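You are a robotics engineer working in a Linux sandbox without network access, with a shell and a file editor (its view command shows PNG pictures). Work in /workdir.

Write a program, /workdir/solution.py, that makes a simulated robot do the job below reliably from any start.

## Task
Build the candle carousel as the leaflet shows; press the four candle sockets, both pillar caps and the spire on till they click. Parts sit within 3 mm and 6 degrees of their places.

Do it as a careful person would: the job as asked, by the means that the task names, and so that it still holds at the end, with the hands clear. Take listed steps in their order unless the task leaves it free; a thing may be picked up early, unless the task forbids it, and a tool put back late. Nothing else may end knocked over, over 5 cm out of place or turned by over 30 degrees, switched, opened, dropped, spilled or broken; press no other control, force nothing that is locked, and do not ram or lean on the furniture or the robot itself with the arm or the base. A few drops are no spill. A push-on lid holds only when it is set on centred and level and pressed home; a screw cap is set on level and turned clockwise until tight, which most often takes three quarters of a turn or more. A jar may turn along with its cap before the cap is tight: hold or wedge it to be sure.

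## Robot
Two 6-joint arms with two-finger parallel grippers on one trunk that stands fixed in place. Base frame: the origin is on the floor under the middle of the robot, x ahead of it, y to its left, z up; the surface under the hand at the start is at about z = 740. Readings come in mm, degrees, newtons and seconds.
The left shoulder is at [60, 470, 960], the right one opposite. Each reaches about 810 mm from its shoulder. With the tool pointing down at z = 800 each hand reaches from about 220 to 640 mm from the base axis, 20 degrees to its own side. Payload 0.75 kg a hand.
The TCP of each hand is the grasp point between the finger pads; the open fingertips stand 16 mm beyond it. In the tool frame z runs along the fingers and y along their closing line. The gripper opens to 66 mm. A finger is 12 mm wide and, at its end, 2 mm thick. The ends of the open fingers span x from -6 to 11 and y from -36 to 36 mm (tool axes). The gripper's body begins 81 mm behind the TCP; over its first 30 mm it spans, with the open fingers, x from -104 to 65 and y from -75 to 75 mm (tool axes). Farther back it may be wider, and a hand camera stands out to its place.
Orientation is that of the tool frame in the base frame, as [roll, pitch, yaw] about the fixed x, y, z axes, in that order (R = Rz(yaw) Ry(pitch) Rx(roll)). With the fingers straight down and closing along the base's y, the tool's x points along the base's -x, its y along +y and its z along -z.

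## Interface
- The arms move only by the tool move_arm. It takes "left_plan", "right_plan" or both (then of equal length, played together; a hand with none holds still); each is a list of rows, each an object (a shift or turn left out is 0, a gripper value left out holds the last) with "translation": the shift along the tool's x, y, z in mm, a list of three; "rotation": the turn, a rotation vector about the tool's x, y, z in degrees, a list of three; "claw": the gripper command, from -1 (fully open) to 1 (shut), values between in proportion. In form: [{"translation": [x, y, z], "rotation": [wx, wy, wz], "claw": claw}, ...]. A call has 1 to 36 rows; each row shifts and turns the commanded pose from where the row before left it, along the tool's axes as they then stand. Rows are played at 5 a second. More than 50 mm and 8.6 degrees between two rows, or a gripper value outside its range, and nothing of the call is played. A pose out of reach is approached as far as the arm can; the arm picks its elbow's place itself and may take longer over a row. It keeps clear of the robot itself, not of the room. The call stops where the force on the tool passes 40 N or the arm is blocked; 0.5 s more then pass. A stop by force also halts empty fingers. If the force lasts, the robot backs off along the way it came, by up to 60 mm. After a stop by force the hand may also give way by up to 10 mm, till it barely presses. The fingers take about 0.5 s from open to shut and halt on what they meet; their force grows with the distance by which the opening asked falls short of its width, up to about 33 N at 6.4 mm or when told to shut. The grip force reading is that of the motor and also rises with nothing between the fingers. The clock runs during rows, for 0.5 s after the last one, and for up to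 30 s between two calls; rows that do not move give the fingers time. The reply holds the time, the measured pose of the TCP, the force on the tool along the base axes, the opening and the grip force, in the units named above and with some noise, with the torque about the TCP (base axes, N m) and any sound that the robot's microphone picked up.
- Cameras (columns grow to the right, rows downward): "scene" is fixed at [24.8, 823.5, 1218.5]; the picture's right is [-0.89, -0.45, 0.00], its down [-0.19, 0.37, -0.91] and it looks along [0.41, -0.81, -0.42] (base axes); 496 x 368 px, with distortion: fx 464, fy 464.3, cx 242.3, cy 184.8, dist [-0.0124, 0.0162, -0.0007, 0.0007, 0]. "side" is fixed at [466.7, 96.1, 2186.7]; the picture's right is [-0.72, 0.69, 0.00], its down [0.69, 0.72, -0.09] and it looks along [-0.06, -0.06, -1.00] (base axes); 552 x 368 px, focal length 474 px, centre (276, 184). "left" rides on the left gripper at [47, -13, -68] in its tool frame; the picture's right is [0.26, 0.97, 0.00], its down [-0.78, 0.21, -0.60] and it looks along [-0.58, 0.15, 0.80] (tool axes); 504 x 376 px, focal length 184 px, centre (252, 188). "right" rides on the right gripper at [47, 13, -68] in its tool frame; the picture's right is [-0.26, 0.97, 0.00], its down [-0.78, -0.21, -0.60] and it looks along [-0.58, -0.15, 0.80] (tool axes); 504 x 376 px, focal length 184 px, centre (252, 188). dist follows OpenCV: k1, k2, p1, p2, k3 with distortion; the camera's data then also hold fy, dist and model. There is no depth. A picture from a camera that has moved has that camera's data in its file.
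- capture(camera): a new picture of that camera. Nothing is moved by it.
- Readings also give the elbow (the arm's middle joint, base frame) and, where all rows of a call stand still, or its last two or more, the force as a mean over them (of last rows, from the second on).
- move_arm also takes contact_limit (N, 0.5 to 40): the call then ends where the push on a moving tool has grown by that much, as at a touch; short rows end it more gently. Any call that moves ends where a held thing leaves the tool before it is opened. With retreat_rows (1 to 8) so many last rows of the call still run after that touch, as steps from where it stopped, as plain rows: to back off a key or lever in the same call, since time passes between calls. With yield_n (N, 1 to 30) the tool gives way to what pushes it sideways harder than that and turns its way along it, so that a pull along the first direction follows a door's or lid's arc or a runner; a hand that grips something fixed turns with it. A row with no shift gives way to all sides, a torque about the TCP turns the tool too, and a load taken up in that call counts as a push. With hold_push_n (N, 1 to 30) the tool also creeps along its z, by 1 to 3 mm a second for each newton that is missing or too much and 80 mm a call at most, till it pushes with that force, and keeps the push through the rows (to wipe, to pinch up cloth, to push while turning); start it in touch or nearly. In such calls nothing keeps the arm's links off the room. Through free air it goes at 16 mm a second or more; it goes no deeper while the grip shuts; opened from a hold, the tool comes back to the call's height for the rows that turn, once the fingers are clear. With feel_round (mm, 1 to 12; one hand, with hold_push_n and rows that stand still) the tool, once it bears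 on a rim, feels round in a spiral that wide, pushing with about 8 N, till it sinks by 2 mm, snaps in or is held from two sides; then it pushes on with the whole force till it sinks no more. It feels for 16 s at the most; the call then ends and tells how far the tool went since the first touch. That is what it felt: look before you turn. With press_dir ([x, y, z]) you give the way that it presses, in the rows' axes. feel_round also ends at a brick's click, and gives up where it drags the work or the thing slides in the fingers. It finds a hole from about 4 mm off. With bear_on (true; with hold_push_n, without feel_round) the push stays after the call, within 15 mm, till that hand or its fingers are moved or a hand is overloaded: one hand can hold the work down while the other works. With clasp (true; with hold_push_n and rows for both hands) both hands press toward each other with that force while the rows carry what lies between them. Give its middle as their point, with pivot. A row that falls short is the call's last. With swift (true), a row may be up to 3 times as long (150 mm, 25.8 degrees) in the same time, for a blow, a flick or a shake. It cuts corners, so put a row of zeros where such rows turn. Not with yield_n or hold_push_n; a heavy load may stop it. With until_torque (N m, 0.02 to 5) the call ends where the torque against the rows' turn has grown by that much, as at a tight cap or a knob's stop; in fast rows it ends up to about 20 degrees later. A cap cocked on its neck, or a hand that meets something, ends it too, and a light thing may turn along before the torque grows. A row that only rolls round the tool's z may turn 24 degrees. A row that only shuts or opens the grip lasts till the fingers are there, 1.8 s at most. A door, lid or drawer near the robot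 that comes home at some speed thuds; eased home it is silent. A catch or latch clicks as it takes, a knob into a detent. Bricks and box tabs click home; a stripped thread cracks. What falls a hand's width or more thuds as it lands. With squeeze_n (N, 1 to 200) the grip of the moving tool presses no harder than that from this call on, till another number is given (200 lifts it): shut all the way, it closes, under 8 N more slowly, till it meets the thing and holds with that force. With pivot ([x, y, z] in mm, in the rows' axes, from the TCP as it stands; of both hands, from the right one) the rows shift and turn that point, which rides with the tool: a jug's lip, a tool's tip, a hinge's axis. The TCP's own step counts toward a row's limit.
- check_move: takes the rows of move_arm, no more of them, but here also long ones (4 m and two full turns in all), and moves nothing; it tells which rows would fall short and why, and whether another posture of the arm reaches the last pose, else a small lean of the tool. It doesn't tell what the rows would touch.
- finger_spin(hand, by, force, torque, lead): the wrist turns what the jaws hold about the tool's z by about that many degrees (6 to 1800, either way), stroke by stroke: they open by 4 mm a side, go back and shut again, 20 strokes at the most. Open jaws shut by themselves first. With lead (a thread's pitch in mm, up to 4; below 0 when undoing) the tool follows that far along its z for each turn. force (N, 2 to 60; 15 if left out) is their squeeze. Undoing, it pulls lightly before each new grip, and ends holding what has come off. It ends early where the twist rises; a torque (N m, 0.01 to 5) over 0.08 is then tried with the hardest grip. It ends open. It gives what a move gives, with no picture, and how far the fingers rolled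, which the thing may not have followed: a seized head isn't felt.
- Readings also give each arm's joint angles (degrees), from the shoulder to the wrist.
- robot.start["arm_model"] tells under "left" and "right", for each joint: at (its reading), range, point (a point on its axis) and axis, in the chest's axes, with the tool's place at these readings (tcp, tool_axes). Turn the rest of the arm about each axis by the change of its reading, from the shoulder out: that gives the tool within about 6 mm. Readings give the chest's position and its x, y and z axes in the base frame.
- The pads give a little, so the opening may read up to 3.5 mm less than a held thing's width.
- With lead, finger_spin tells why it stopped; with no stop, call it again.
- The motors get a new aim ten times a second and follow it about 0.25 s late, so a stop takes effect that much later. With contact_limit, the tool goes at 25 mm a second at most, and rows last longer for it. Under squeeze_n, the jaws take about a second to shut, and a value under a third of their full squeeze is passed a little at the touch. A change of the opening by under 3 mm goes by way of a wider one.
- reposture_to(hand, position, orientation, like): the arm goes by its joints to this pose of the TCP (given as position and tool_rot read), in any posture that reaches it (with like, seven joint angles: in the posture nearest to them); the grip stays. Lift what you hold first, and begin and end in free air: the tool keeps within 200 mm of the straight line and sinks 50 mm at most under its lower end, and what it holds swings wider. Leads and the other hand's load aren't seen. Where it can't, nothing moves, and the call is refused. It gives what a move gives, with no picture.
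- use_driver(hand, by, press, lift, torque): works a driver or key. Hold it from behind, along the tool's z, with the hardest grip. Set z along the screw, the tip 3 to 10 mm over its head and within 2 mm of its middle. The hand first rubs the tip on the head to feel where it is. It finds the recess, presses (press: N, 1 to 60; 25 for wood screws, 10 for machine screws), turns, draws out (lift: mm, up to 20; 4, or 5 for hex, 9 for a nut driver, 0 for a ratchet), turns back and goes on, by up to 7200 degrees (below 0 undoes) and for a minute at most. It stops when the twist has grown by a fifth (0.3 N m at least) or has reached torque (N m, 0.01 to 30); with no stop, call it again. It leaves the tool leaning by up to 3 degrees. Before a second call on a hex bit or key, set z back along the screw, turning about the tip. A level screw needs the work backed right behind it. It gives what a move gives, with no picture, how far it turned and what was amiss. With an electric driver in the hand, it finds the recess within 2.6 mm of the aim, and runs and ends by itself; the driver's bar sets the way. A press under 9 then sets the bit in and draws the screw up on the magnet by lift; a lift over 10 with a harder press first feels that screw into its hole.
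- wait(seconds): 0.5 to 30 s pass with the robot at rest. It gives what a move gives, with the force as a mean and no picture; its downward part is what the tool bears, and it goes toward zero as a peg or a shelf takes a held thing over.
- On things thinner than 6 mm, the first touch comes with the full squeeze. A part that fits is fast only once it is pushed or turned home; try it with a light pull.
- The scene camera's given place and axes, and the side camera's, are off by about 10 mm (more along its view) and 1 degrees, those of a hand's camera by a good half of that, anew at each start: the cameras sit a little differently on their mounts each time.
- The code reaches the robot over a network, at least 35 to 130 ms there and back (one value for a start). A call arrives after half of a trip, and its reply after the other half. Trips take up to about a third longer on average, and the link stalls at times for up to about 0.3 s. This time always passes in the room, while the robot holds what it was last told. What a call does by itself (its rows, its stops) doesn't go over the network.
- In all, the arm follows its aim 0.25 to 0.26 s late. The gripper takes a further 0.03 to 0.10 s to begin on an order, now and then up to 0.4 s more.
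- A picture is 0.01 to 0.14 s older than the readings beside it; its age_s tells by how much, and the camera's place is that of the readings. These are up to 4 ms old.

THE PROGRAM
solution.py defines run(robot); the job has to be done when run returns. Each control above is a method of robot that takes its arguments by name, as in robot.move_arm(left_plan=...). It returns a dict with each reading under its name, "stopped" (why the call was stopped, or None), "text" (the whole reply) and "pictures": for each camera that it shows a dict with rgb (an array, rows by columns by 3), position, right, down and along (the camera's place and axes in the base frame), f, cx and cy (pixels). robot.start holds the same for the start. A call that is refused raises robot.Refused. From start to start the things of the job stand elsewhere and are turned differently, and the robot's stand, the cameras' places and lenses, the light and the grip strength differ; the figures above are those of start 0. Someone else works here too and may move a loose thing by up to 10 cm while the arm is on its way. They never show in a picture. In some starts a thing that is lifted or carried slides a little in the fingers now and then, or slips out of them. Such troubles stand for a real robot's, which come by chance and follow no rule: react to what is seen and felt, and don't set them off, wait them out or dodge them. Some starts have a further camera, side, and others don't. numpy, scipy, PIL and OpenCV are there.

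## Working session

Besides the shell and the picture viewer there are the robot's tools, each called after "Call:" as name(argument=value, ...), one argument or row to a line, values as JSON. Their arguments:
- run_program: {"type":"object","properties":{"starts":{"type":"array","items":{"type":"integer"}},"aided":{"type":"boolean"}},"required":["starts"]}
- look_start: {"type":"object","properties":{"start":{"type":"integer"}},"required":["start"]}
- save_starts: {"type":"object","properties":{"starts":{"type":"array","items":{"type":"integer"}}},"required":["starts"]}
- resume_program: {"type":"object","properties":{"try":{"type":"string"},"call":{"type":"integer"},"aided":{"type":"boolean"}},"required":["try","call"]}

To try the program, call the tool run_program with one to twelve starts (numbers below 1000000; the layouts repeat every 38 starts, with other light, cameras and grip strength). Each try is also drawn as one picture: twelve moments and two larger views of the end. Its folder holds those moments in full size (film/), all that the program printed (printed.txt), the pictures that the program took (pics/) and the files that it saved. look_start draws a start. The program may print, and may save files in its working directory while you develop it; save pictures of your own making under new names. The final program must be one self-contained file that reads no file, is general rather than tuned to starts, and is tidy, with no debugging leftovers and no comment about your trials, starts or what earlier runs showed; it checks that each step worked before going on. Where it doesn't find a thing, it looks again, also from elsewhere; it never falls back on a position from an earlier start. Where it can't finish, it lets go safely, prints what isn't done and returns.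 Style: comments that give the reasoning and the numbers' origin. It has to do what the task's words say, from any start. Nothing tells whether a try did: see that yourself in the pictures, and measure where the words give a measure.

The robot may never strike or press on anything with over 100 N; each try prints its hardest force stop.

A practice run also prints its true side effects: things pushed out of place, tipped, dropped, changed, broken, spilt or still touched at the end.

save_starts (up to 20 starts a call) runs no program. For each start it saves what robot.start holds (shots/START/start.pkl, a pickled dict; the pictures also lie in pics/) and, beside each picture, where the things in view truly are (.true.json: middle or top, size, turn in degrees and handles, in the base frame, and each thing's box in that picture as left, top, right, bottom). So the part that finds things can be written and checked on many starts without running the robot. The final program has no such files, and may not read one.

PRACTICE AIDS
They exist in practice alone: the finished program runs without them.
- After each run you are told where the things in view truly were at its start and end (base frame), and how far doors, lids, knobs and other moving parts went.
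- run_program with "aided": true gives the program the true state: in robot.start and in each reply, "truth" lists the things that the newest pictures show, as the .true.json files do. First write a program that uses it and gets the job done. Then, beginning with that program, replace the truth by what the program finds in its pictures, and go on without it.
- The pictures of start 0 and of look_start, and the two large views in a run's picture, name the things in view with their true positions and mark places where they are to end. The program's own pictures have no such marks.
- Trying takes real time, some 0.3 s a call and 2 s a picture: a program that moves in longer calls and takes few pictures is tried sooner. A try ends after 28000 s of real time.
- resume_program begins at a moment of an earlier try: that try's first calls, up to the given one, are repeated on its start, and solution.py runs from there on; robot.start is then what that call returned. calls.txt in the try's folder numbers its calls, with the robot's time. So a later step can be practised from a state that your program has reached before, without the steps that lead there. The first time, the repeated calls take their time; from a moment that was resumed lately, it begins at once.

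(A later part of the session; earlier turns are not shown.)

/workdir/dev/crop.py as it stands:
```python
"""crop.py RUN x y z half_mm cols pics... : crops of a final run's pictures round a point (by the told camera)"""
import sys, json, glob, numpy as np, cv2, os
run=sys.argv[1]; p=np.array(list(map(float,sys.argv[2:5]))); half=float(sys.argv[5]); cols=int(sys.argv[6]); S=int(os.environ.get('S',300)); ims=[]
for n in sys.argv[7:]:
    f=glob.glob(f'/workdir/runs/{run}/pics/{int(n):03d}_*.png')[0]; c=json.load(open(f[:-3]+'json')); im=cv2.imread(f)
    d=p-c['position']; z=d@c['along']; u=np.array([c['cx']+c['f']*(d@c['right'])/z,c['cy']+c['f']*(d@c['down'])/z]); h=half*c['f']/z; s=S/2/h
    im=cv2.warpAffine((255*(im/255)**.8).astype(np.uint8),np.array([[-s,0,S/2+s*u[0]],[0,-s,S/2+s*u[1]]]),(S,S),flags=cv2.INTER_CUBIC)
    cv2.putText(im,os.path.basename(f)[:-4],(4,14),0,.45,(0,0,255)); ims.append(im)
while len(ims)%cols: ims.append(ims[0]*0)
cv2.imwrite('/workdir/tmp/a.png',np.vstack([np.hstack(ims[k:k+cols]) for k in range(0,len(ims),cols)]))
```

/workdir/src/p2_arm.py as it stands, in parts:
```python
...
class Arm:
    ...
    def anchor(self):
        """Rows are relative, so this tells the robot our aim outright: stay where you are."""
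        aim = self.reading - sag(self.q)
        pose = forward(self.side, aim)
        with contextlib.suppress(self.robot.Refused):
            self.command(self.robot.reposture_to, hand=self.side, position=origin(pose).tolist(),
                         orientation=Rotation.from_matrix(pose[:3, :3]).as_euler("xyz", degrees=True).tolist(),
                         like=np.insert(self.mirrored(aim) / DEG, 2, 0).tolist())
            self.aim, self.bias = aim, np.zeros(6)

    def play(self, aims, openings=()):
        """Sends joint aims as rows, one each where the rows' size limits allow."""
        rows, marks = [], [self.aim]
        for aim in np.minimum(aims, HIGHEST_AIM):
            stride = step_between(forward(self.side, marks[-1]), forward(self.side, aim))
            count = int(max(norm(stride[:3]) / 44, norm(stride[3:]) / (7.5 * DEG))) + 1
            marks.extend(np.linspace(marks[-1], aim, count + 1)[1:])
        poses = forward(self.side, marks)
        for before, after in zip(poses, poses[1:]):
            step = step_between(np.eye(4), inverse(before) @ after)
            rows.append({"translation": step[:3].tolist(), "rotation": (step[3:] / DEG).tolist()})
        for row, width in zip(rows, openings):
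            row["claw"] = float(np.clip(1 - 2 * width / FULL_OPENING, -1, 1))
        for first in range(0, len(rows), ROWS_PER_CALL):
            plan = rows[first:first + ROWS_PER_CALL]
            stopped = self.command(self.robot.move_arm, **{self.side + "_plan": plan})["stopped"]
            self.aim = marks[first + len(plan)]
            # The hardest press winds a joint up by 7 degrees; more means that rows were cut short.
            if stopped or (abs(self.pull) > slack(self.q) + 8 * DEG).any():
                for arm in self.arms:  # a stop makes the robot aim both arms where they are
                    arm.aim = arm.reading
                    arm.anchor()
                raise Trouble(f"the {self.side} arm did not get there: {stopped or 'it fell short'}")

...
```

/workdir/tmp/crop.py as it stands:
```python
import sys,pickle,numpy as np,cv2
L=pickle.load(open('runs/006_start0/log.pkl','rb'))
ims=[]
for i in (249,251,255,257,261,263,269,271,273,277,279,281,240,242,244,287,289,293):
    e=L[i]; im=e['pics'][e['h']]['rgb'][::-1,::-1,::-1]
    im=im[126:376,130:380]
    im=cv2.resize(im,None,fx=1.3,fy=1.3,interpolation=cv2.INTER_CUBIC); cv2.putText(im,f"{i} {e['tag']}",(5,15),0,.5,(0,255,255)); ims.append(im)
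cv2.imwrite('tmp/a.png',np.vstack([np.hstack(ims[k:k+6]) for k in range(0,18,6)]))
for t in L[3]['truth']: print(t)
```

```bash
cd /workdir && cat dev/final.py && python dev/final.py && cp solution.py final_v2.py && wc -l solution.py && grep -nE "TRACE|SNAP|TRUTH|open\(|truth|pickle" solution.py; ls runs | grep -E "^(020|023)_" | sed 's/.*start//' | awk '{printf "%d ", $1%38}' ; echo; grep -n "#" solution.py | grep -iE "start|trial|run |earlier run|seen in|layout"
```

```text
"""Builds the final solution.py from src/ (tracing stripped) and lints it."""
import ast, glob, re, sys, builtins
parts = []
for f in sorted(glob.glob('/workdir/src/p*.py')):
    lines = [l for l in open(f).read().split('\n') if not re.match(r'\s*(TRACE|SNAP)\(', l)]
    parts.append('\n'.join(lines).strip('\n'))
text = parts[0] + '\n\n' + '\n\n\n'.join(parts[1:]) + '\n'
assert not re.search(r'TRACE|SNAP|TRUTH|truth|\n\n\n\n| +\n|\t', text), re.search(r'.{30}(TRACE|SNAP|TRUTH|truth|\n\n\n\n| +\n|\t)', text, re.S)
tree = ast.parse(text)
for i, l in enumerate(text.split('\n'), 1):
    if len(l) > 120: print('long', i, len(l), l.strip()[:60])
loads = {n.id for n in ast.walk(tree) if isinstance(n, ast.Name) and isinstance(n.ctx, ast.Load)}
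attrs = {n.attr for n in ast.walk(tree) if isinstance(n, ast.Attribute) and isinstance(n.ctx, ast.Load)}
stores = {n.id for n in ast.walk(tree) if isinstance(n, ast.Name) and not isinstance(n.ctx, ast.Load)}
stores |= {n.name for n in ast.walk(tree) if isinstance(n, (ast.FunctionDef, ast.ClassDef, ast.ExceptHandler))}
stores |= {n.arg for n in ast.walk(tree) if isinstance(n, ast.arg)}
imports = {(n.asname or n.name) for n in ast.walk(tree) if isinstance(n, ast.alias)}
print('undefined', loads - stores - imports - set(dir(builtins)))
print('unused imports', imports - loads)
for node in tree.body:
    names = [node.name] if isinstance(node, (ast.FunctionDef, ast.ClassDef)) else [n.id for t in getattr(node, 'targets', []) for n in ast.walk(t) if isinstance(n, ast.Name)]
    for name in names:
        if name not in loads and name != 'run': print('unused global', name)
    if isinstance(node, ast.ClassDef):
        for m in node.body:
            if isinstance(m, ast.FunctionDef) and m.name not in attrs and not m.name.startswith('__'): print('unused method', node.name, m.name)
print('unused attrs', {n.attr for n in ast.walk(tree) if isinstance(n, ast.Attribute) and isinstance(n.ctx, ast.Store)} - attrs)
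for fn in ast.walk(tree):
    if isinstance(fn, ast.FunctionDef):
        l = {n.id for n in ast.walk(fn) if isinstance(n, ast.Name) and isinstance(n.ctx, ast.Load)}
        s = {n.id for n in ast.walk(fn) if isinstance(n, ast.Name) and isinstance(n.ctx, ast.Store)} | {a.arg for a in fn.args.args}
        if s - l - {'_', 'self'}: print('unused local', fn.name, s - l - {'_', 'self'})
open(sys.argv[1] if len(sys.argv) > 1 else '/workdir/solution.py', 'w').write(text)
print(len(text.split('\n')), 'lines')
undefined set()
unused imports set()
unused attrs set()
2380 lines
2379 solution.py
0 1 3 6 7 8 10 17 25 27 29 35 2 4 5 9 11 13 14 15 16 19 20 21 
137:# Kinematics. The link lengths are those of robot.start["arm_model"].
569:# What stands in each rack at the start, and where.
1021:# arm's joint offsets and camera mount are worked out anew at every start.
```

Call:
run_program(
  starts=[278,284,288,289,290,292,294,296,297,298,299,300],
)

```text
start 278: the program ran to its end; ended at 1658 s after 966 calls; force stops 0; side effects: none; picture: runs/031_start278/film.png
truly, at the start (base frame, mm): carousel base middle [549.0, 13.0, 749.0], turned -104.0 degrees; red candle middle [388.0, 361.0, 780.0], turned -89.0 degrees; red candle middle [389.0, 305.0, 780.0], turned -89.0 degrees; red candle middle [390.0, 250.0, 780.0], turned -89.0 degrees; red candle middle [392.0, 194.0, 780.0], turned -89.0 degrees; spindle bush middle [482.0, -267.0, 750.0], turned -130.0 degrees; turntable middle [638.0, -320.0, 844.0], turned -89.0 degrees; wooden tree middle [475.0, -143.0, 766.0], turned -161.0 degrees; wooden tree middle [350.0, -153.0, 766.0], turned 38.0 degrees; wooden tree middle [419.0, -181.0, 766.0], turned 123.0 degrees; pillar middle [637.0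, -175.0, 818.0], turned -89.0 degrees; pillar middle [637.0, -230.0, 818.0], turned -89.0 degrees; cross bar middle [390.0, -356.0, 745.0], turned -21.0 degrees; carousel fan middle [576.0, 370.0, 756.0], turned -15.0 degrees; candle socket middle [332.0, 360.0, 763.0], turned -89.0 degrees; candle socket middle [333.0, 304.0, 763.0], turned -89.0 degrees
truly, at the end (base frame, mm): carousel base middle [407.0, 4.0, 749.0], turned -100.0 degrees; red candle middle [361.0, 70.0, 798.0], turned -91.0 degrees; red candle middle [341.0, -42.0, 798.0], turned -80.0 degrees; red candle middle [473.0, 50.0, 798.0], turned -61.0 degrees; red candle middle [453.0, -62.0, 798.0], turned 0.0 degrees; spindle bush middle [407.0, 4.0, 758.0], turned -104.0 degrees; turntable middle [407.0, 4.0, 852.0], turned -46.0 degrees; wooden tree middle [385.0, -18.0, 800.0], turned 179.0 degrees; wooden tree middle [399.0, 34.0, 800.0], turned 25.0 degrees; wooden tree middle [437.0, -5.0, 800.0], turned 123.0 degrees; pillar middle [420.0, 75.0, 819.0], turned -92.0 degrees; pillar middle [394.0, -67.0, 819.0], turned -59.0 degrees; cross bar middle [407.0, 4.0, 880.0], turned 80.0 degrees; carousel fan middle [407.0, 4.0, 924.0], turned -41.0 degrees; candle socket middle [361.0, 70.0, 763.0], turned -121.0 degrees; candle socket middle [340.0, -42.0, 763.0], turned -61.0 degrees
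The carousel is built.

start 284: the program ran to its end; ended at 1772 s after 1042 calls; force stops 0; side effects: none; picture: runs/031_start284/film.png
truly, at the start (base frame, mm): carousel base middle [455.0, 124.0, 749.0], turned -89.0 degrees; red candle middle [355.0, 471.0, 780.0], turned -88.0 degrees; red candle middle [357.0, 415.0, 780.0], turned -88.0 degrees; red candle middle [359.0, 359.0, 780.0], turned -88.0 degrees; red candle middle [361.0, 303.0, 780.0], turned -88.0 degrees; spindle bush middle [289.0, 31.0, 750.0], turned 93.0 degrees; turntable middle [567.0, -236.0, 844.0], turned -97.0 degrees; wooden tree middle [312.0, 101.0, 766.0], turned 23.0 degrees; wooden tree middle [313.0, -326.0, 766.0], turned 91.0 degrees; wooden tree middle [648.0, 66.0, 766.0], turned 156.0 degrees; pillar middle [586.0, -92.0, 818.0], turned -97.0 degrees; pillar middle [579.0, -146.0, 818.0], turned -97.0 degrees; cross bar middle [382.0, -139.0, 745.0], turned 178.0 degrees; carousel fan middle [521.0, 404.0, 756.0], turned -107.0 degrees; candle socket middle [299.0, 469.0, 763.0], turned -88.0 degrees; candle socket middle [301.0, 413.0, 763.0], turned -88.0 degrees
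truly, at the end (base frame, mm): carousel base middle [432.0, 3.0, 749.0], turned -92.0 degrees; red candle middle [376.0, 62.0, 797.0], turned -100.0 degrees; red candle middle [490.0, 58.0, 798.0], turned -31.0 degrees; red candle middle [373.0, -53.0, 798.0], turned -20.0 degrees; red candle middle [487.0, -56.0, 798.0], turned -6.0 degrees; spindle bush middle [431.0, 2.0, 758.0], turned 58.0 degrees; turntable middle [431.0, 2.0, 852.0], turned -39.0 degrees; wooden tree middle [462.0, -2.0, 800.0], turned 63.0 degrees; wooden tree middle [412.0, -22.0, 800.0], turned 42.0 degrees; wooden tree middle [420.0, 31.0, 800.0], turned 128.0 degrees; pillar middle [429.0, -69.0, 819.0], turned -69.0 degrees; pillar middle [434.0, 74.0, 819.0], turned -150.0 degrees; cross bar middle [431.0, 2.0, 880.0], turned -92.0 degrees; carousel fan middle [431.0, 2.0, 924.0], turned -108.0 degrees; candle socket middle [377.0, 62.0, 763.0], turned -140.0 degrees; candle socket middle [491.0, 58.0, 763.0], turned 140.0 degrees
The carousel is built.

start 288: the program ran to its end; ended at 1662 s after 974 calls; force stops 0; side effects: none; picture: runs/031_start288/film.png
truly, at the start (base frame, mm): carousel base middle [524.0, 35.0, 749.0], turned -99.0 degrees; red candle middle [371.0, 380.0, 780.0], turned -97.0 degrees; red candle middle [364.0, 324.0, 780.0], turned -97.0 degrees; red candle middle [357.0, 269.0, 780.0], turned -97.0 degrees; red candle middle [350.0, 213.0, 780.0], turned -97.0 degrees; spindle bush middle [381.0, -207.0, 750.0], turned -90.0 degrees; turntable middle [572.0, -274.0, 844.0], turned -93.0 degrees; wooden tree middle [426.0, -206.0, 766.0], turned -16.0 degrees; wooden tree middle [307.0, 18.0, 766.0], turned -88.0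 degrees; wooden tree middle [374.0, -278.0, 766.0], turned 77.0 degrees; pillar middle [580.0, -129.0, 818.0], turned -93.0 degrees; pillar middle [577.0, -184.0, 818.0], turned -93.0 degrees; cross bar middle [266.0, -252.0, 745.0], turned -91.0 degrees; carousel fan middle [539.0, 303.0, 756.0], turned 94.0 degrees; candle socket middle [316.0, 387.0, 763.0], turned -97.0 degrees; candle socket middle [308.0, 332.0, 763.0], turned -97.0 degrees
truly, at the end (base frame, mm): carousel base middle [444.0, 1.0, 749.0], turned -97.0 degrees; red candle middle [395.0, 64.0, 798.0], turned -100.0 degrees; red candle middle [381.0, -48.0, 797.0], turned -40.0 degrees; red candle middle [508.0, 51.0, 798.0], turned -90.0 degrees; red candle middle [494.0, -62.0, 797.0], turned -81.0 degrees; turntable middle [445.0, 1.0, 852.0], turned -60.0 degrees; wooden tree middle [418.0, -14.0, 800.0], turned -118.0 degrees; wooden tree middle [445.0, 33.0, 800.0], turned -61.0 degrees; wooden tree middle [472.0, -14.0, 800.0], turned 55.0 degrees; pillar middle [453.0, 73.0, 819.0], turned -79.0 degrees; pillar middle [436.0, -70.0, 819.0], turned -71.0 degrees; cross bar middle [444.0, 1.0, 880.0], turned 83.0 degrees; carousel fan middle [445.0, 1.0, 924.0], turned 109.0 degrees; candle socket middle [394.0, 65.0, 763.0], turned -128.0 degrees; candle socket middle [381.0, -49.0, 763.0], turned 138.0 degrees; candle socket middle [508.0, 51.0, 763.0], turned -30.0 degrees
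The carousel is built.

start 289: the program ran to its end; ended at 1782 s after 1024 calls; force stops 0; side effects: none; picture: runs/031_start289/film.png
truly, at the start (base frame, mm): carousel base middle [508.0, 33.0, 749.0], turned -97.0 degrees; red candle middle [347.0, 349.0, 780.0], turned -87.0 degrees; red candle middle [350.0, 293.0, 780.0], turned -87.0 degrees; red candle middle [353.0, 237.0, 780.0], turned -87.0 degrees; red candle middle [355.0, 181.0, 780.0], turned -87.0 degrees; spindle bush middle [406.0, -408.0, 750.0], turned -15.0 degrees; turntable middle [564.0, -290.0, 844.0], turned -84.0 degrees; wooden tree middle [338.0, -355.0, 766.0], turned -160.0 degrees; wooden tree middle [634.0, -398.0, 766.0], turned 45.0 degrees; wooden tree middle [351.0, -236.0, 766.0], turned -52.0 degrees; pillar middle [548.0, -145.0, 818.0], turned -84.0 degrees; pillar middle [554.0, -200.0, 818.0], turned -84.0 degrees; cross bar middle [326.0, 47.0, 745.0], turned -121.0 degrees; carousel fan middle [571.0, 374.0, 756.0], turned -151.0 degrees; candle socket middle [291.0, 346.0, 763.0], turned -87.0 degrees; candle socket middle [294.0, 290.0, 763.0], turned -87.0 degrees
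truly, at the end (base frame, mm): carousel base middle [381.0, 2.0, 749.0], turned -93.0 degrees; red candle middle [328.0, 62.0, 798.0], turned -71.0 degrees; red candle middle [442.0, 55.0, 798.0], turned -57.0 degrees; red candle middle [321.0, -52.0, 798.0], turned -60.0 degrees; red candle middle [435.0, -58.0, 798.0], turned -29.0 degrees; spindle bush middle [381.0, 1.0, 758.0], turned 17.0 degrees; turntable middle [381.0, 1.0, 852.0], turned 76.0 degrees; wooden tree middle [360.0, -22.0, 800.0], turned 179.0 degrees; wooden tree middle [412.0, -6.0, 800.0], turned -157.0 degrees; wooden tree middle [373.0, 31.0, 800.0], turned 58.0 degrees; pillar middle [377.0, -70.0, 819.0], turned -61.0 degrees; pillar middle [385.0, 73.0, 819.0], turned -35.0 degrees; cross bar middle [381.0, 2.0, 880.0], turned -93.0 degrees; carousel fan middle [381.0, 1.0, 924.0], turned -171.0 degrees; candle socket middle [328.0, 62.0, 763.0], turned -121.0 degrees; candle socket middle [442.0, 55.0, 763.0], turned -90.0 degrees
Setback: the candle socket is not where it was.
Setback: the pillar cap is not where it was.
The carousel is built.

start 290: the program ran to its end; ended at 1887 s after 1033 calls; force stops 0; side effects: none; picture: runs/031_start290/film.png
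truly, at the start (base frame, mm): carousel base middle [518.0, 32.0, 749.0], turned 80.0 degrees; red candle middle [350.0, 350.0, 780.0], turned -91.0 degrees; red candle middle [349.0, 294.0, 780.0], turned -91.0 degrees; red candle middle [348.0, 238.0, 780.0], turned -91.0 degrees; red candle middle [346.0, 182.0, 780.0], turned -91.0 degrees; spindle bush middle [339.0, -204.0, 750.0], turned -133.0 degrees; turntable middle [558.0, -345.0, 844.0], turned -90.0 degrees; wooden tree middle [483.0, -122.0, 766.0], turned -30.0 degrees; wooden tree middle [421.0, -261.0, 766.0], turned -19.0 degrees; wooden tree middle [656.0, -178.0, 766.0], turned -108.0 degrees; pillar middle [558.0, -200.0, 818.0], turned -90.0 degrees; pillar middle [558.0, -255.0, 818.0], turned -90.0 degrees; cross bar middle [326.0, -18.0, 745.0], turned -79.0 degrees; carousel fan middle [562.0, 295.0, 756.0], turned 95.0 degrees; candle socket middle [294.0, 352.0, 763.0], turned -91.0 degrees; candle socket middle [293.0, 296.0, 763.0], turned -91.0 degrees
truly, at the end (base frame, mm): carousel base middle [387.0, 6.0, 749.0], turned 84.0 degrees; red candle middle [336.0, 68.0, 798.0], turned -91.0 degrees; red candle middle [450.0, 56.0, 798.0], turned -60.0 degrees; red candle middle [324.0, -45.0, 797.0], turned -70.0 degrees; red candle middle [437.0, -57.0, 798.0], turned -41.0 degrees; spindle bush middle [387.0, 6.0, 758.0], turned -131.0 degrees; turntable middle [387.0, 6.0, 852.0], turned 76.0 degrees; wooden tree middle [417.0, -2.0, 800.0], turned 113.0 degrees; wooden tree middle [379.0, 36.0, 800.0], turned 96.0 degrees; wooden tree middle [366.0, -16.0, 800.0], turned -76.0 degrees; pillar middle [379.0, -66.0, 819.0], turned -60.0 degrees; pillar middle [394.0, 77.0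, 819.0], turned -40.0 degrees; cross bar middle [387.0, 6.0, 880.0], turned -96.0 degrees; carousel fan middle [387.0, 6.0, 924.0], turned 71.0 degrees; candle socket middle [336.0, 68.0, 763.0], turned -119.0 degrees; candle socket middle [449.0, 56.0, 763.0], turned -37.0 degrees
Setback: the cross bar is not where it was.
The carousel is built.

start 292: the program ran to its end; ended at 1776 s after 1039 calls; force stops 0; side effects: none; picture: runs/031_start292/film.png
truly, at the start (base frame, mm): carousel base middle [546.0, -67.0, 749.0], turned -90.0 degrees; red candle middle [403.0, 247.0, 780.0], turned -92.0 degrees; red candle middle [401.0, 191.0, 780.0], turned -92.0 degrees; red candle middle [399.0, 135.0, 780.0], turned -92.0 degrees; red candle middle [396.0, 79.0, 780.0], turned -92.0 degrees; spindle bush middle [480.0, -476.0, 750.0], turned -119.0 degrees; turntable middle [556.0, -379.0, 844.0], turned -87.0 degrees; wooden tree middle [327.0, -67.0, 766.0], turned -85.0 degrees; wooden tree middle [413.0, -414.0, 766.0], turned -153.0 degrees; wooden tree middle [271.0, -397.0, 766.0], turned 76.0 degrees; pillar middle [550.0, -234.0, 818.0], turned -87.0 degrees; pillar middle [552.0, -289.0, 818.0], turned -87.0 degrees; cross bar middle [373.0, -279.0, 745.0], turned -151.0 degrees; carousel fan middle [558.0, 170.0, 756.0], turned 19.0 degrees; candle socket middle [347.0, 250.0, 763.0], turned -92.0 degrees; candle socket middle [345.0, 194.0, 763.0], turned -92.0 degrees
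truly, at the end (base frame, mm): carousel base middle [362.0, -70.0, 749.0], turned -91.0 degrees; red candle middle [306.0, -12.0, 798.0], turned -70.0 degrees; red candle middle [420.0, -13.0, 797.0], turned -110.0 degrees; red candle middle [418.0, -127.0, 798.0], turned -71.0 degrees; red candle middle [304.0, -126.0, 798.0], turned -40.0 degrees; spindle bush middle [362.0, -70.0, 758.0], turned -33.0 degrees; turntable middle [362.0, -70.0, 852.0], turned 67.0 degrees; wooden tree middle [358.0, -39.0, 800.0], turned 5.0 degrees; wooden tree middle [391.0, -82.0, 800.0], turned -44.0 degrees; wooden tree middle [337.0, -89.0, 800.0], turned 56.0 degrees; pillar middle [360.0, -142.0, 819.0], turned -59.0 degrees; pillar middle [363.0, 3.0, 819.0], turned -65.0 degrees; cross bar middle [362.0, -70.0, 880.0], turned -91.0 degrees; carousel fan middle [362.0, -70.0, 924.0], turned 14.0 degrees; candle socket middle [306.0, -12.0, 763.0], turned -98.0 degrees; candle socket middle [420.0, -14.0, 763.0], turned -92.0 degrees
The carousel is built.

start 294: the program ran to its end; ended at 1691 s after 953 calls; force stops 0; side effects: none; picture: runs/031_start294/film.png
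truly, at the start (base frame, mm): carousel base middle [474.0, 1.0, 749.0], turned -92.0 degrees; red candle middle [365.0, 314.0, 780.0], turned -91.0 degrees; red candle middle [363.0, 258.0, 780.0], turned -91.0 degrees; red candle middle [362.0, 202.0, 780.0], turned -91.0 degrees; red candle middle [361.0, 146.0, 780.0], turned -91.0 degrees; spindle bush middle [456.0, -140.0, 750.0], turned 119.0 degrees; turntable middle [565.0, -374.0, 844.0], turned -93.0 degrees; wooden tree middle [279.0, 68.0, 766.0], turned 87.0 degrees; wooden tree middle [616.0, 43.0, 766.0], turned -58.0 degrees; wooden tree middle [407.0, -218.0, 766.0], turned -17.0 degrees; pillar middle [572.0, -229.0, 818.0], turned -93.0 degrees; pillar middle [569.0, -284.0, 818.0], turned -93.0 degrees; cross bar middle [430.0, -436.0, 745.0], turned 53.0 degrees; carousel fan middle [505.0, 305.0, 756.0], turned -108.0 degrees; candle socket middle [309.0, 316.0, 763.0], turned -91.0 degrees; candle socket middle [307.0, 260.0, 763.0], turned -91.0 degrees
truly, at the end (base frame, mm): carousel base middle [416.0, 3.0, 749.0], turned -93.0 degrees; red candle middle [362.0, 63.0, 798.0], turned -70.0 degrees; red candle middle [476.0, 57.0, 798.0], turned -55.0 degrees; red candle middle [356.0, -51.0, 798.0], turned -47.0 degrees; red candle middle [470.0, -56.0, 797.0], turned -31.0 degrees; turntable middle [416.0, 3.0, 852.0], turned -160.0 degrees; wooden tree middle [405.0, 32.0, 800.0], turned -73.0 degrees; wooden tree middle [447.0, -2.0, 800.0], turned 122.0 degrees; wooden tree middle [396.0, -21.0, 800.0], turned -61.0 degrees; pillar middle [420.0, 75.0, 819.0], turned -68.0 degrees; pillar middle [412.0, -69.0, 819.0], turned -60.0 degrees; cross bar middle [416.0, 4.0, 880.0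], turned 87.0 degrees; carousel fan middle [416.0, 3.0, 924.0], turned -98.0 degrees; candle socket middle [362.0, 63.0, 763.0], turned -111.0 degrees; candle socket middle [476.0, 57.0, 763.0], turned -64.0 degrees; candle socket middle [356.0, -51.0, 763.0], turned -47.0 degrees
The carousel is built.

start 296: the program ran to its end; ended at 1890 s after 1063 calls; force stops 0; side effects: none; picture: runs/031_start296/film.png
truly, at the start (base frame, mm): carousel base middle [529.0, 161.0, 749.0], turned -178.0 degrees; red candle middle [379.0, 392.0, 780.0], turned -98.0 degrees; red candle middle [371.0, 337.0, 780.0], turned -98.0 degrees; red candle middle [363.0, 281.0, 780.0], turned -98.0 degrees; red candle middle [356.0, 226.0, 780.0], turned -98.0 degrees; spindle bush middle [450.0, -259.0, 750.0], turned -158.0 degrees; turntable middle [573.0, -184.0, 844.0], turned -87.0 degrees; wooden tree middle [435.0, -88.0, 766.0], turned 124.0 degrees; wooden tree middle [555.0, -348.0, 766.0], turned 95.0 degrees; wooden tree middle [466.0, -193.0, 766.0], turned -180.0 degrees; pillar middle [566.0, -39.0, 818.0], turned -87.0 degrees; pillar middle [568.0, -94.0, 818.0], turned -87.0 degrees; cross bar middle [297.0, -177.0, 745.0], turned 97.0 degrees; carousel fan middle [591.0, 388.0, 756.0], turned -12.0 degrees; candle socket middle [323.0, 400.0, 763.0], turned -98.0 degrees; candle socket middle [316.0, 345.0, 763.0], turned -98.0 degrees
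truly, at the end (base frame, mm): carousel base middle [380.0, 41.0, 749.0], turned -177.0 degrees; red candle middle [320.0, 95.0, 797.0], turned -160.0 degrees; red candle middle [434.0, 100.0, 798.0], turned -109.0 degrees; red candle middle [325.0, -19.0, 798.0], turned 10.0 degrees; red candle middle [440.0, -14.0, 798.0], turned -139.0 degrees; spindle bush middle [380.0, 41.0, 758.0], turned -130.0 degrees; turntable middle [380.0, 41.0, 852.0], turned -60.0 degrees; wooden tree middle [381.0, 72.0, 800.0], turned 54.0 degrees; wooden tree middle [407.0, 25.0, 800.0], turned 133.0 degrees; wooden tree middle [354.0, 25.0, 800.0], turned 110.0 degrees; pillar middle [308.0, 37.0, 819.0], turned -34.0 degrees; pillar middle [452.0, 44.0, 819.0], turned -55.0 degrees; cross bar middle [380.0, 41.0, 880.0], turned -178.0 degrees; carousel fan middle [381.0, 41.0, 924.0], turned -54.0 degrees; candle socket middle [320.0, 95.0, 763.0], turned -136.0 degrees; candle socket middle [434.0, 100.0, 763.0], turned -113.0 degrees
Setback: the pillar cap is not where it was.
The carousel is built.

start 297: the program ran to its end; ended at 1649 s after 882 calls; force stops 0; side effects: none; picture: runs/031_start297/film.png
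truly, at the start (base frame, mm): carousel base middle [569.0, 49.0, 749.0], turned 6.0 degrees; red candle middle [415.0, 390.0, 780.0], turned -93.0 degrees; red candle middle [412.0, 334.0, 780.0], turned -93.0 degrees; red candle middle [409.0, 278.0, 780.0], turned -93.0 degrees; red candle middle [406.0, 222.0, 780.0], turned -93.0 degrees; spindle bush middle [462.0, -153.0, 750.0], turned 127.0 degrees; turntable middle [591.0, -259.0, 844.0], turned -92.0 degrees; wooden tree middle [609.0, 217.0, 766.0], turned 140.0 degrees; wooden tree middle [332.0, 84.0, 766.0], turned -69.0 degrees; wooden tree middle [713.0, -283.0, 766.0], turned 26.0 degrees; pillar middle [597.0, -114.0, 818.0], turned -92.0 degrees; pillar middle [594.0, -169.0, 818.0], turned -92.0 degrees; cross bar middle [412.0, -317.0, 745.0], turned 141.0 degrees; carousel fan middle [590.0, 386.0, 756.0], turned 59.0 degrees; candle socket middle [359.0, 393.0, 763.0], turned -93.0 degrees; candle socket middle [356.0, 337.0, 763.0], turned -93.0 degrees
truly, at the end (base frame, mm): carousel base middle [411.0, 5.0, 749.0], turned 4.0 degrees; red candle middle [350.0, 58.0, 798.0], turned -160.0 degrees; red candle middle [464.0, 66.0, 798.0], turned -140.0 degrees; red candle middle [358.0, -57.0, 798.0], turned -13.0 degrees; red candle middle [472.0, -48.0, 797.0], turned -62.0 degrees; spindle bush middle [411.0, 5.0, 758.0], turned 145.0 degrees; turntable middle [412.0, 5.0, 852.0], turned -51.0 degrees; wooden tree middle [407.0, 36.0, 800.0], turned 98.0 degrees; wooden tree middle [387.0, -15.0, 800.0], turned 48.0 degrees; wooden tree middle [440.0, -6.0, 800.0], turned 95.0 degrees; pillar middle [339.0, 0.0, 819.0], turned -57.0 degrees; pillar middle [483.0, 10.0, 819.0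], turned -54.0 degrees; cross bar middle [438.0, -97.0, 751.0], turned -161.0 degrees; carousel fan middle [590.0, 386.0, 756.0], turned 59.0 degrees; candle socket middle [350.0, 58.0, 763.0], turned -127.0 degrees; candle socket middle [464.0, 66.0, 763.0], turned -52.0 degrees
Setback: the cross bar is not where it was.
Setback: a cross bar is out of reach.
Setback: a cross bar is out of reach.
Setback: a cross bar is out of reach.
Not finished (a cross bar is out of reach). Still to be fitted: 1 x cross bar, 2 x pillar cap, 1 x fan, 1 x spire

start 298: the program ran to its end; ended at 1720 s after 1000 calls; force stops 0; side effects: none; picture: runs/031_start298/film.png
truly, at the start (base frame, mm): carousel base middle [538.0, 55.0, 749.0], turned 8.0 degrees; red candle middle [396.0, 445.0, 780.0], turned -87.0 degrees; red candle middle [399.0, 389.0, 780.0], turned -87.0 degrees; red candle middle [401.0, 333.0, 780.0], turned -87.0 degrees; red candle middle [404.0, 277.0, 780.0], turned -87.0 degrees; spindle bush middle [470.0, -197.0, 750.0], turned -167.0 degrees; turntable middle [575.0, -254.0, 844.0], turned -108.0 degrees; wooden tree middle [442.0, -290.0, 766.0], turned 147.0 degrees; wooden tree middle [455.0, -137.0, 766.0], turned 66.0 degrees; wooden tree middle [340.0, 120.0, 766.0], turned -94.0 degrees; pillar middle [619.0, -116.0, 818.0], turned -108.0 degrees; pillar middle [602.0, -169.0, 818.0], turned -108.0 degrees; cross bar middle [349.0, -227.0, 745.0], turned 84.0 degrees; carousel fan middle [561.0, 364.0, 756.0], turned 71.0 degrees; candle socket middle [340.0, 442.0, 763.0], turned -87.0 degrees; candle socket middle [343.0, 386.0, 763.0], turned -87.0 degrees
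truly, at the end (base frame, mm): carousel base middle [458.0, 7.0, 749.0], turned 8.0 degrees; red candle middle [393.0, 55.0, 798.0], turned -130.0 degrees; red candle middle [507.0, 71.0, 798.0], turned -112.0 degrees; red candle middle [410.0, -58.0, 798.0], turned -160.0 degrees; red candle middle [522.0, -41.0, 798.0], turned -61.0 degrees; spindle bush middle [458.0, 7.0, 758.0], turned -168.0 degrees; turntable middle [458.0, 8.0, 852.0], turned 20.0 degrees; wooden tree middle [427.0, 13.0, 800.0], turned 47.0 degrees; wooden tree middle [468.0, -22.0, 800.0], turned 92.0 degrees; wooden tree middle [478.0, 32.0, 800.0], turned 20.0 degrees; pillar middle [387.0, -3.0, 819.0], turned -75.0 degrees; pillar middle [529.0, 18.0, 819.0], turned -90.0 degrees; cross bar middle [458.0, 7.0, 880.0], turned 9.0 degrees; carousel fan middle [457.0, 8.0, 924.0], turned 82.0 degrees; candle socket middle [394.0, 56.0, 763.0], turned -127.0 degrees; candle socket middle [507.0, 72.0, 763.0], turned -51.0 degrees
The carousel is built.

start 299: the program ran to its end; ended at 1742 s after 1008 calls; force stops 0; side effects: none; picture: runs/031_start299/film.png
truly, at the start (base frame, mm): carousel base middle [487.0, -18.0, 749.0], turned -89.0 degrees; red candle middle [411.0, 299.0, 780.0], turned -96.0 degrees; red candle middle [405.0, 243.0, 780.0], turned -96.0 degrees; red candle middle [399.0, 188.0, 780.0], turned -96.0 degrees; red candle middle [393.0, 132.0, 780.0], turned -96.0 degrees; spindle bush middle [411.0, -159.0, 750.0], turned 115.0 degrees; turntable middle [611.0, -338.0, 844.0], turned -88.0 degrees; wooden tree middle [346.0, 34.0, 766.0], turned 163.0 degrees; wooden tree middle [676.0, -122.0, 766.0], turned -14.0 degrees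; wooden tree middle [342.0, -182.0, 766.0], turned -174.0 degrees; pillar middle [607.0, -193.0, 818.0], turned -88.0 degrees; pillar middle [608.0, -248.0, 818.0], turned -88.0 degrees; cross bar middle [443.0, -322.0, 745.0], turned 67.0 degrees; carousel fan middle [560.0, 206.0, 756.0], turned 70.0 degrees; candle socket middle [355.0, 305.0, 763.0], turned -96.0 degrees; candle socket middle [349.0, 249.0, 763.0], turned -96.0 degrees
truly, at the end (base frame, mm): carousel base middle [410.0, -23.0, 749.0], turned -89.0 degrees; red candle middle [352.0, 32.0, 798.0], turned -80.0 degrees; red candle middle [466.0, 35.0, 798.0], turned -101.0 degrees; red candle middle [355.0, -82.0, 798.0], turned -50.0 degrees; red candle middle [469.0, -78.0, 798.0], turned -21.0 degrees; spindle bush middle [411.0, -23.0, 758.0], turned 125.0 degrees; turntable middle [411.0, -23.0, 852.0], turned -39.0 degrees; wooden tree middle [399.0, 7.0, 800.0], turned -165.0 degrees; wooden tree middle [441.0, -28.0, 800.0], turned 78.0 degrees; wooden tree middle [391.0, -47.0, 800.0], turned 157.0 degrees; pillar middle [412.0, -95.0, 819.0], turned -60.0 degrees; pillar middle [409.0, 49.0, 819.0], turned -146.0 degrees; cross bar middle [410.0, -23.0, 880.0], turned 91.0 degrees; carousel fan middle [411.0, -22.0, 924.0], turned 71.0 degrees; candle socket middle [352.0, 33.0, 763.0], turned -133.0 degrees; candle socket middle [466.0, 35.0, 763.0], turned -66.0 degrees
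The carousel is built.

start 300: the program ran to its end; ended at 1700 s after 975 calls; force stops 0; side effects: none; picture: runs/031_start300/film.png
truly, at the start (base frame, mm): carousel base middle [508.0, 8.0, 749.0], turned -87.0 degrees; red candle middle [337.0, 314.0, 780.0], turned -90.0 degrees; red candle middle [337.0, 258.0, 780.0], turned -90.0 degrees; red candle middle [337.0, 202.0, 780.0], turned -90.0 degrees; red candle middle [337.0, 146.0, 780.0], turned -90.0 degrees; spindle bush middle [568.0, -477.0, 750.0], turned 162.0 degrees; turntable middle [547.0, -344.0, 844.0], turned -87.0 degrees; wooden tree middle [358.0, -209.0, 766.0], turned 146.0 degrees; wooden tree middle [638.0, -289.0, 766.0], turned 9.0 degrees; wooden tree middle [364.0, -101.0, 766.0], turned -91.0 degrees; pillar middle [540.0, -199.0, 818.0], turned -87.0 degrees; pillar middle [543.0, -254.0, 818.0], turned -87.0 degrees; cross bar middle [284.0, -180.0, 745.0], turned -81.0 degrees; carousel fan middle [538.0, 254.0, 756.0], turned -82.0 degrees; candle socket middle [281.0, 314.0, 763.0], turned -90.0 degrees; candle socket middle [281.0, 258.0, 763.0], turned -90.0 degrees
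truly, at the end (base frame, mm): carousel base middle [379.0, -3.0, 749.0], turned -86.0 degrees; red candle middle [319.0, 50.0, 798.0], turned -70.0 degrees; red candle middle [433.0, 58.0, 797.0], turned -42.0 degrees; red candle middle [327.0, -64.0, 798.0], turned -21.0 degrees; red candle middle [440.0, -56.0, 798.0], turned -21.0 degrees; spindle bush middle [380.0, -3.0, 758.0], turned -121.0 degrees; turntable middle [380.0, -3.0, 852.0], turned 75.0 degrees; wooden tree middle [358.0, -25.0, 800.0], turned 107.0 degrees; wooden tree middle [410.0, -11.0, 800.0], turned 99.0 degrees; wooden tree middle [372.0, 28.0, 800.0], turned 38.0 degrees; pillar middle [375.0, 69.0, 819.0], turned -70.0 degrees; pillar middle [384.0, -75.0, 819.0], turned -49.0 degrees; cross bar middle [379.0, -3.0, 880.0], turned -86.0 degrees; carousel fan middle [380.0, -3.0, 924.0], turned -100.0 degrees; candle socket middle [319.0, 50.0, 763.0], turned -108.0 degrees; candle socket middle [433.0, 58.0, 763.0], turned -38.0 degrees
The carousel is built.
```

```bash
cd /workdir; ls runs/031_start297/pics/*.png | sed 's/.*\///' | sort -n | tail -16 | tr '\n' ' '; tail -70 runs/031_start297/calls.txt | tr '\n' ';' | sed 's/move_arm/m/g; s/reposture_to/r/g'; cat tmp/m.py
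```

```text
860_left.png 864_left.png 873_left.png 874_right.png 889_left.png 890_right.png 894_right.png 898_right.png 915_left.png 918_left.png 924_right.png 927_right.png 933_left.png 936_left.png 941_right.png 944_right.png 813 1494.5 s m;814 1495.6 s m;815 1496.8 s m;816 1498.0 s m;817 1499.2 s m;818 1500.7 s m;819 1501.9 s m;820 1502.9 s m;821 1504.0 s m;822 1505.0 s m;823 1506.0 s m;824 1507.2 s m;825 1509.6 s m;826 1512.0 s m;827 1512.1 s capture;828 1512.3 s capture;829 1513.5 s r;830 1517.4 s m;831 1517.5 s capture;832 1518.9 s m;833 1519.8 s r;834 1524.0 s m;835 1524.1 s capture;836 1526.3 s m;837 1527.7 s m;838 1529.1 s m;839 1531.5 s m;840 1534.2 s m;841 1535.2 s r;842 1541.0 s m;843 1542.0 s r;844 1545.0 s m;845 1545.9 s r;846 1546.7 s r;847 1547.5 s r;848 1553.2 s m;849 1554.0 s r;850 1559.6 s m;851 1561.0 s m;852 1561.2 s capture;853 1562.1 s r;854 1565.5 s m;855 1565.6 s capture;856 1566.4 s r;857 1572.2 s m;858 1573.1 s r;859 1578.3 s m;860 1579.9 s m;861 1580.0 s capture;862 1580.9 s r;863 1584.5 s m;864 1584.6 s capture;865 1601.6 s r;866 1606.8 s m;867 1607.7 s r;868 1615.1 s m;869 1615.2 s capture;870 1616.1 s r;871 1619.1 s m;872 1619.2 s capture;873 1620.1 s r;874 1627.6 s m;875 1628.4 s r;876 1633.8 s m;877 1634.0 s capture;878 1634.8 s r;879 1637.7 s m;880 1637.8 s capture;881 1643.7 s r;882 1649.3 s m;import sys,numpy as np,cv2
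# usage: m.py out cols scale rot files...
out,cols,sc,rot=sys.argv[1],int(sys.argv[2]),float(sys.argv[3]),int(sys.argv[4])
ims=[]
for f in sys.argv[5:]:
    im=cv2.imread(f)
    if rot and ('left' in f or 'right' in f): im=im[::-1,::-1]
    c=np.zeros((376,max(504,im.shape[1]),3),np.uint8); c[:im.shape[0],:im.shape[1]]=im[:376]; c=c[:,:504]
    im=cv2.resize(c,None,fx=sc,fy=sc,interpolation=cv2.INTER_CUBIC if sc>1 else cv2.INTER_AREA)
    cv2.putText(im,f.split('/')[-1][:-4],(5,15),0,0.5,(0,255,255),1)
    ims.append(im)
while len(ims)%cols: ims.append(ims[0]*0)
cv2.imwrite(out,np.vstack([np.hstack(ims[k:k+cols]) for k in range(0,len(ims),cols)]))
```

View /workdir/runs/031_start297/film.png

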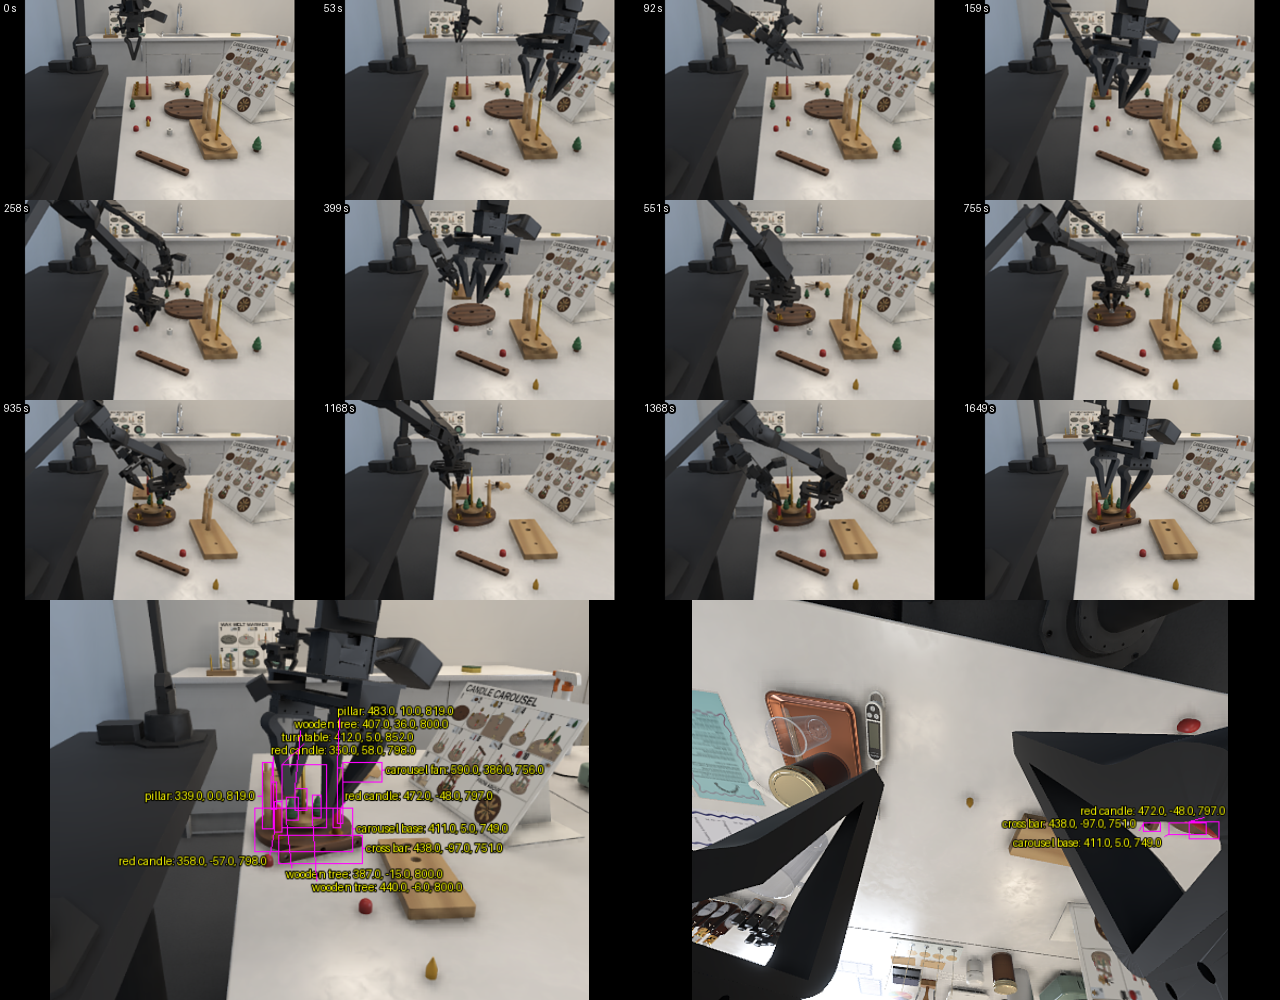

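```bash
cd /workdir && cut -c1-260 tmp/extra.py; echo; cat tmp/f1.py | cut -c1-200; grep -l "extra.py" tmp/*.py; cat dev/trace.py
```

```text
_D = pickle.loads(zlib.decompress(base64.b64decode(b'eJzt2H9wk/UdwPGn0PIbrsgPy1QMwlyPcqxU0U6nz4NAj6PrD1rkhy2QNG0JpaRpmiC1dn2qQFGC9jAFt51cmKeCKD+UMQZKcgxkrggFFBiyo+VwDFBapHqObbrSNuCUp4Qcd3z+eH9fd73e83yTvO+TJ0970SNrvopWWtcMb6xnoN09z1E6cpa1yJk3cp670DXH4nRaSr2eXrO
def _made(self, robot):
    _init(self, robot)
    SH = {s.name: s for s in list(globals().values()) if isinstance(s, Shape)}
    for a, e in zip(self.arms, _D[0]): a.errors = e
    self.things = [Thing(SH[n], p) for n, p, _ in _D[1]]
    for t, (_, _, i) in zip(self.things, _D[1]): t.support = None if i is None else self.things[i]
    self.base, self.depth, self.floor, self.prepared = self.things[0], _D[2].astype(float), TABLE, True
Builder.__init__ = _made
_leaflet = Builder.leaflet
Builder.leaflet = lambda self: itertools.islice(_leaflet(self), 1)

import sys; sys.path.insert(0,'/workdir/dev')
import lab; from lab import *
T=lab.TRACE; lab.TRACE=lambda *a:0
b,V=offline_builder('023_start247',113)
for a in b.arms: print(a.side,a.errors[:6]/DEG,a.errors[6:9],a.errors[9:]/DEG)
lab.TRACE=T
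b.base.pose=standing([360,-18,740],-175*DEG)
s=min([t for t in b.things if t.shape is SOCKET],key=lambda t:t.middle[1]); print(origin(s.pose))
v1,v2=V[146](),V[150](34)
b.measure_carrier(s.support,[v1]); b.measure(s,[v1],2); print(origin(s.pose)); b.measure(s,[v2],9); print(origin(s.pose)); b.measure(s,[v2,v1],6); print(origin(s.pose))
arms={a.side:a for a in b.arms}
_,W=final_views('025_start247',arms); v3=W[156](34); print('pinch',carry(arms['right'].pose,PINCH)-origin(s.pose),carry(arms['right'].pose,FINGERTIPS)-origin(s.pose)); print(arms['right'].pose)
b.measure(s,[v3],5);b.measure(s,[v3],5); print(origin(s.pose))
b.things.remove(s); b.missing.append(s)
views=[V[n]() for n in V if 166<=n<=182]
pickle.dump(([a.errors for a in b.arms],[(t.shape.name,t.pose) for t in b.things],b.depth),open('/workdir/tmp/f247.pkl','wb'))
b.reconcile(views); print(b.missing)
s=b.things[-1]; print(s.pose)
sheet([draw(v,[s],b.things,240) for v in best_views(s,views,b.things,5)],5)
tmp/f5.py
import pickle, time, traceback
_T = open("trace.txt", "w"); _L = open("log.pkl", "wb"); _N = [0]; _TRUTH = [[]]; _LAST = [None]
def _fmt(a):
    if isinstance(a, np.ndarray): return "[" + " ".join("%.1f" % x for x in a.ravel()) + "]"
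    if isinstance(a, (float, np.floating)): return "%.2f" % a
    return str(a)
def TRACE(*a):
    _T.write(" ".join(_fmt(x) for x in a) + "\n"); _T.flush()
def SNAP(b, arm, reply):
    p = reply["pictures"][arm.side]; _TRUTH[0] = reply.get("truth") or []
    TRACE("  #%d" % _N[0], arm.side); _N[0] += 1
    pickle.dump(dict(h=arm.side, cam={k: p[k] for k in ("f", "cx", "cy")}, reading={a.side: a.reading for a in b.arms},
        w={a.side: a.opening for a in b.arms}, errors={a.side: a.errors for a in b.arms}, truth=reply.get("truth"),
        grip={a.side: a.held and (b.things.index(a.held), a.grip) for a in b.arms},
        support=[b.things.index(t.support) if t.support in b.things else None for t in b.things], t=_LAST[0]["clock"],
        things=[(t.shape.name, t.pose) for t in b.things]), _L); _L.flush()

def TRUTH(part):
    c = [t for t in _TRUTH[0] if part.shape.name in t["name"]]
    if not c: return ""
    t = min(c, key=lambda t: np.abs(part.middle - t["centre"]).sum())
    return "truth %s z %s tilt %s" % (t["centre"][:2], t["foot_top_z"], t["tilt"])
cv2.setNumThreads(1)
```

```bash
cd /workdir && S=400 python dev/crop.py 031_start297 430 -70 760 130 3 924 927 944
```

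```text
(no output)
```

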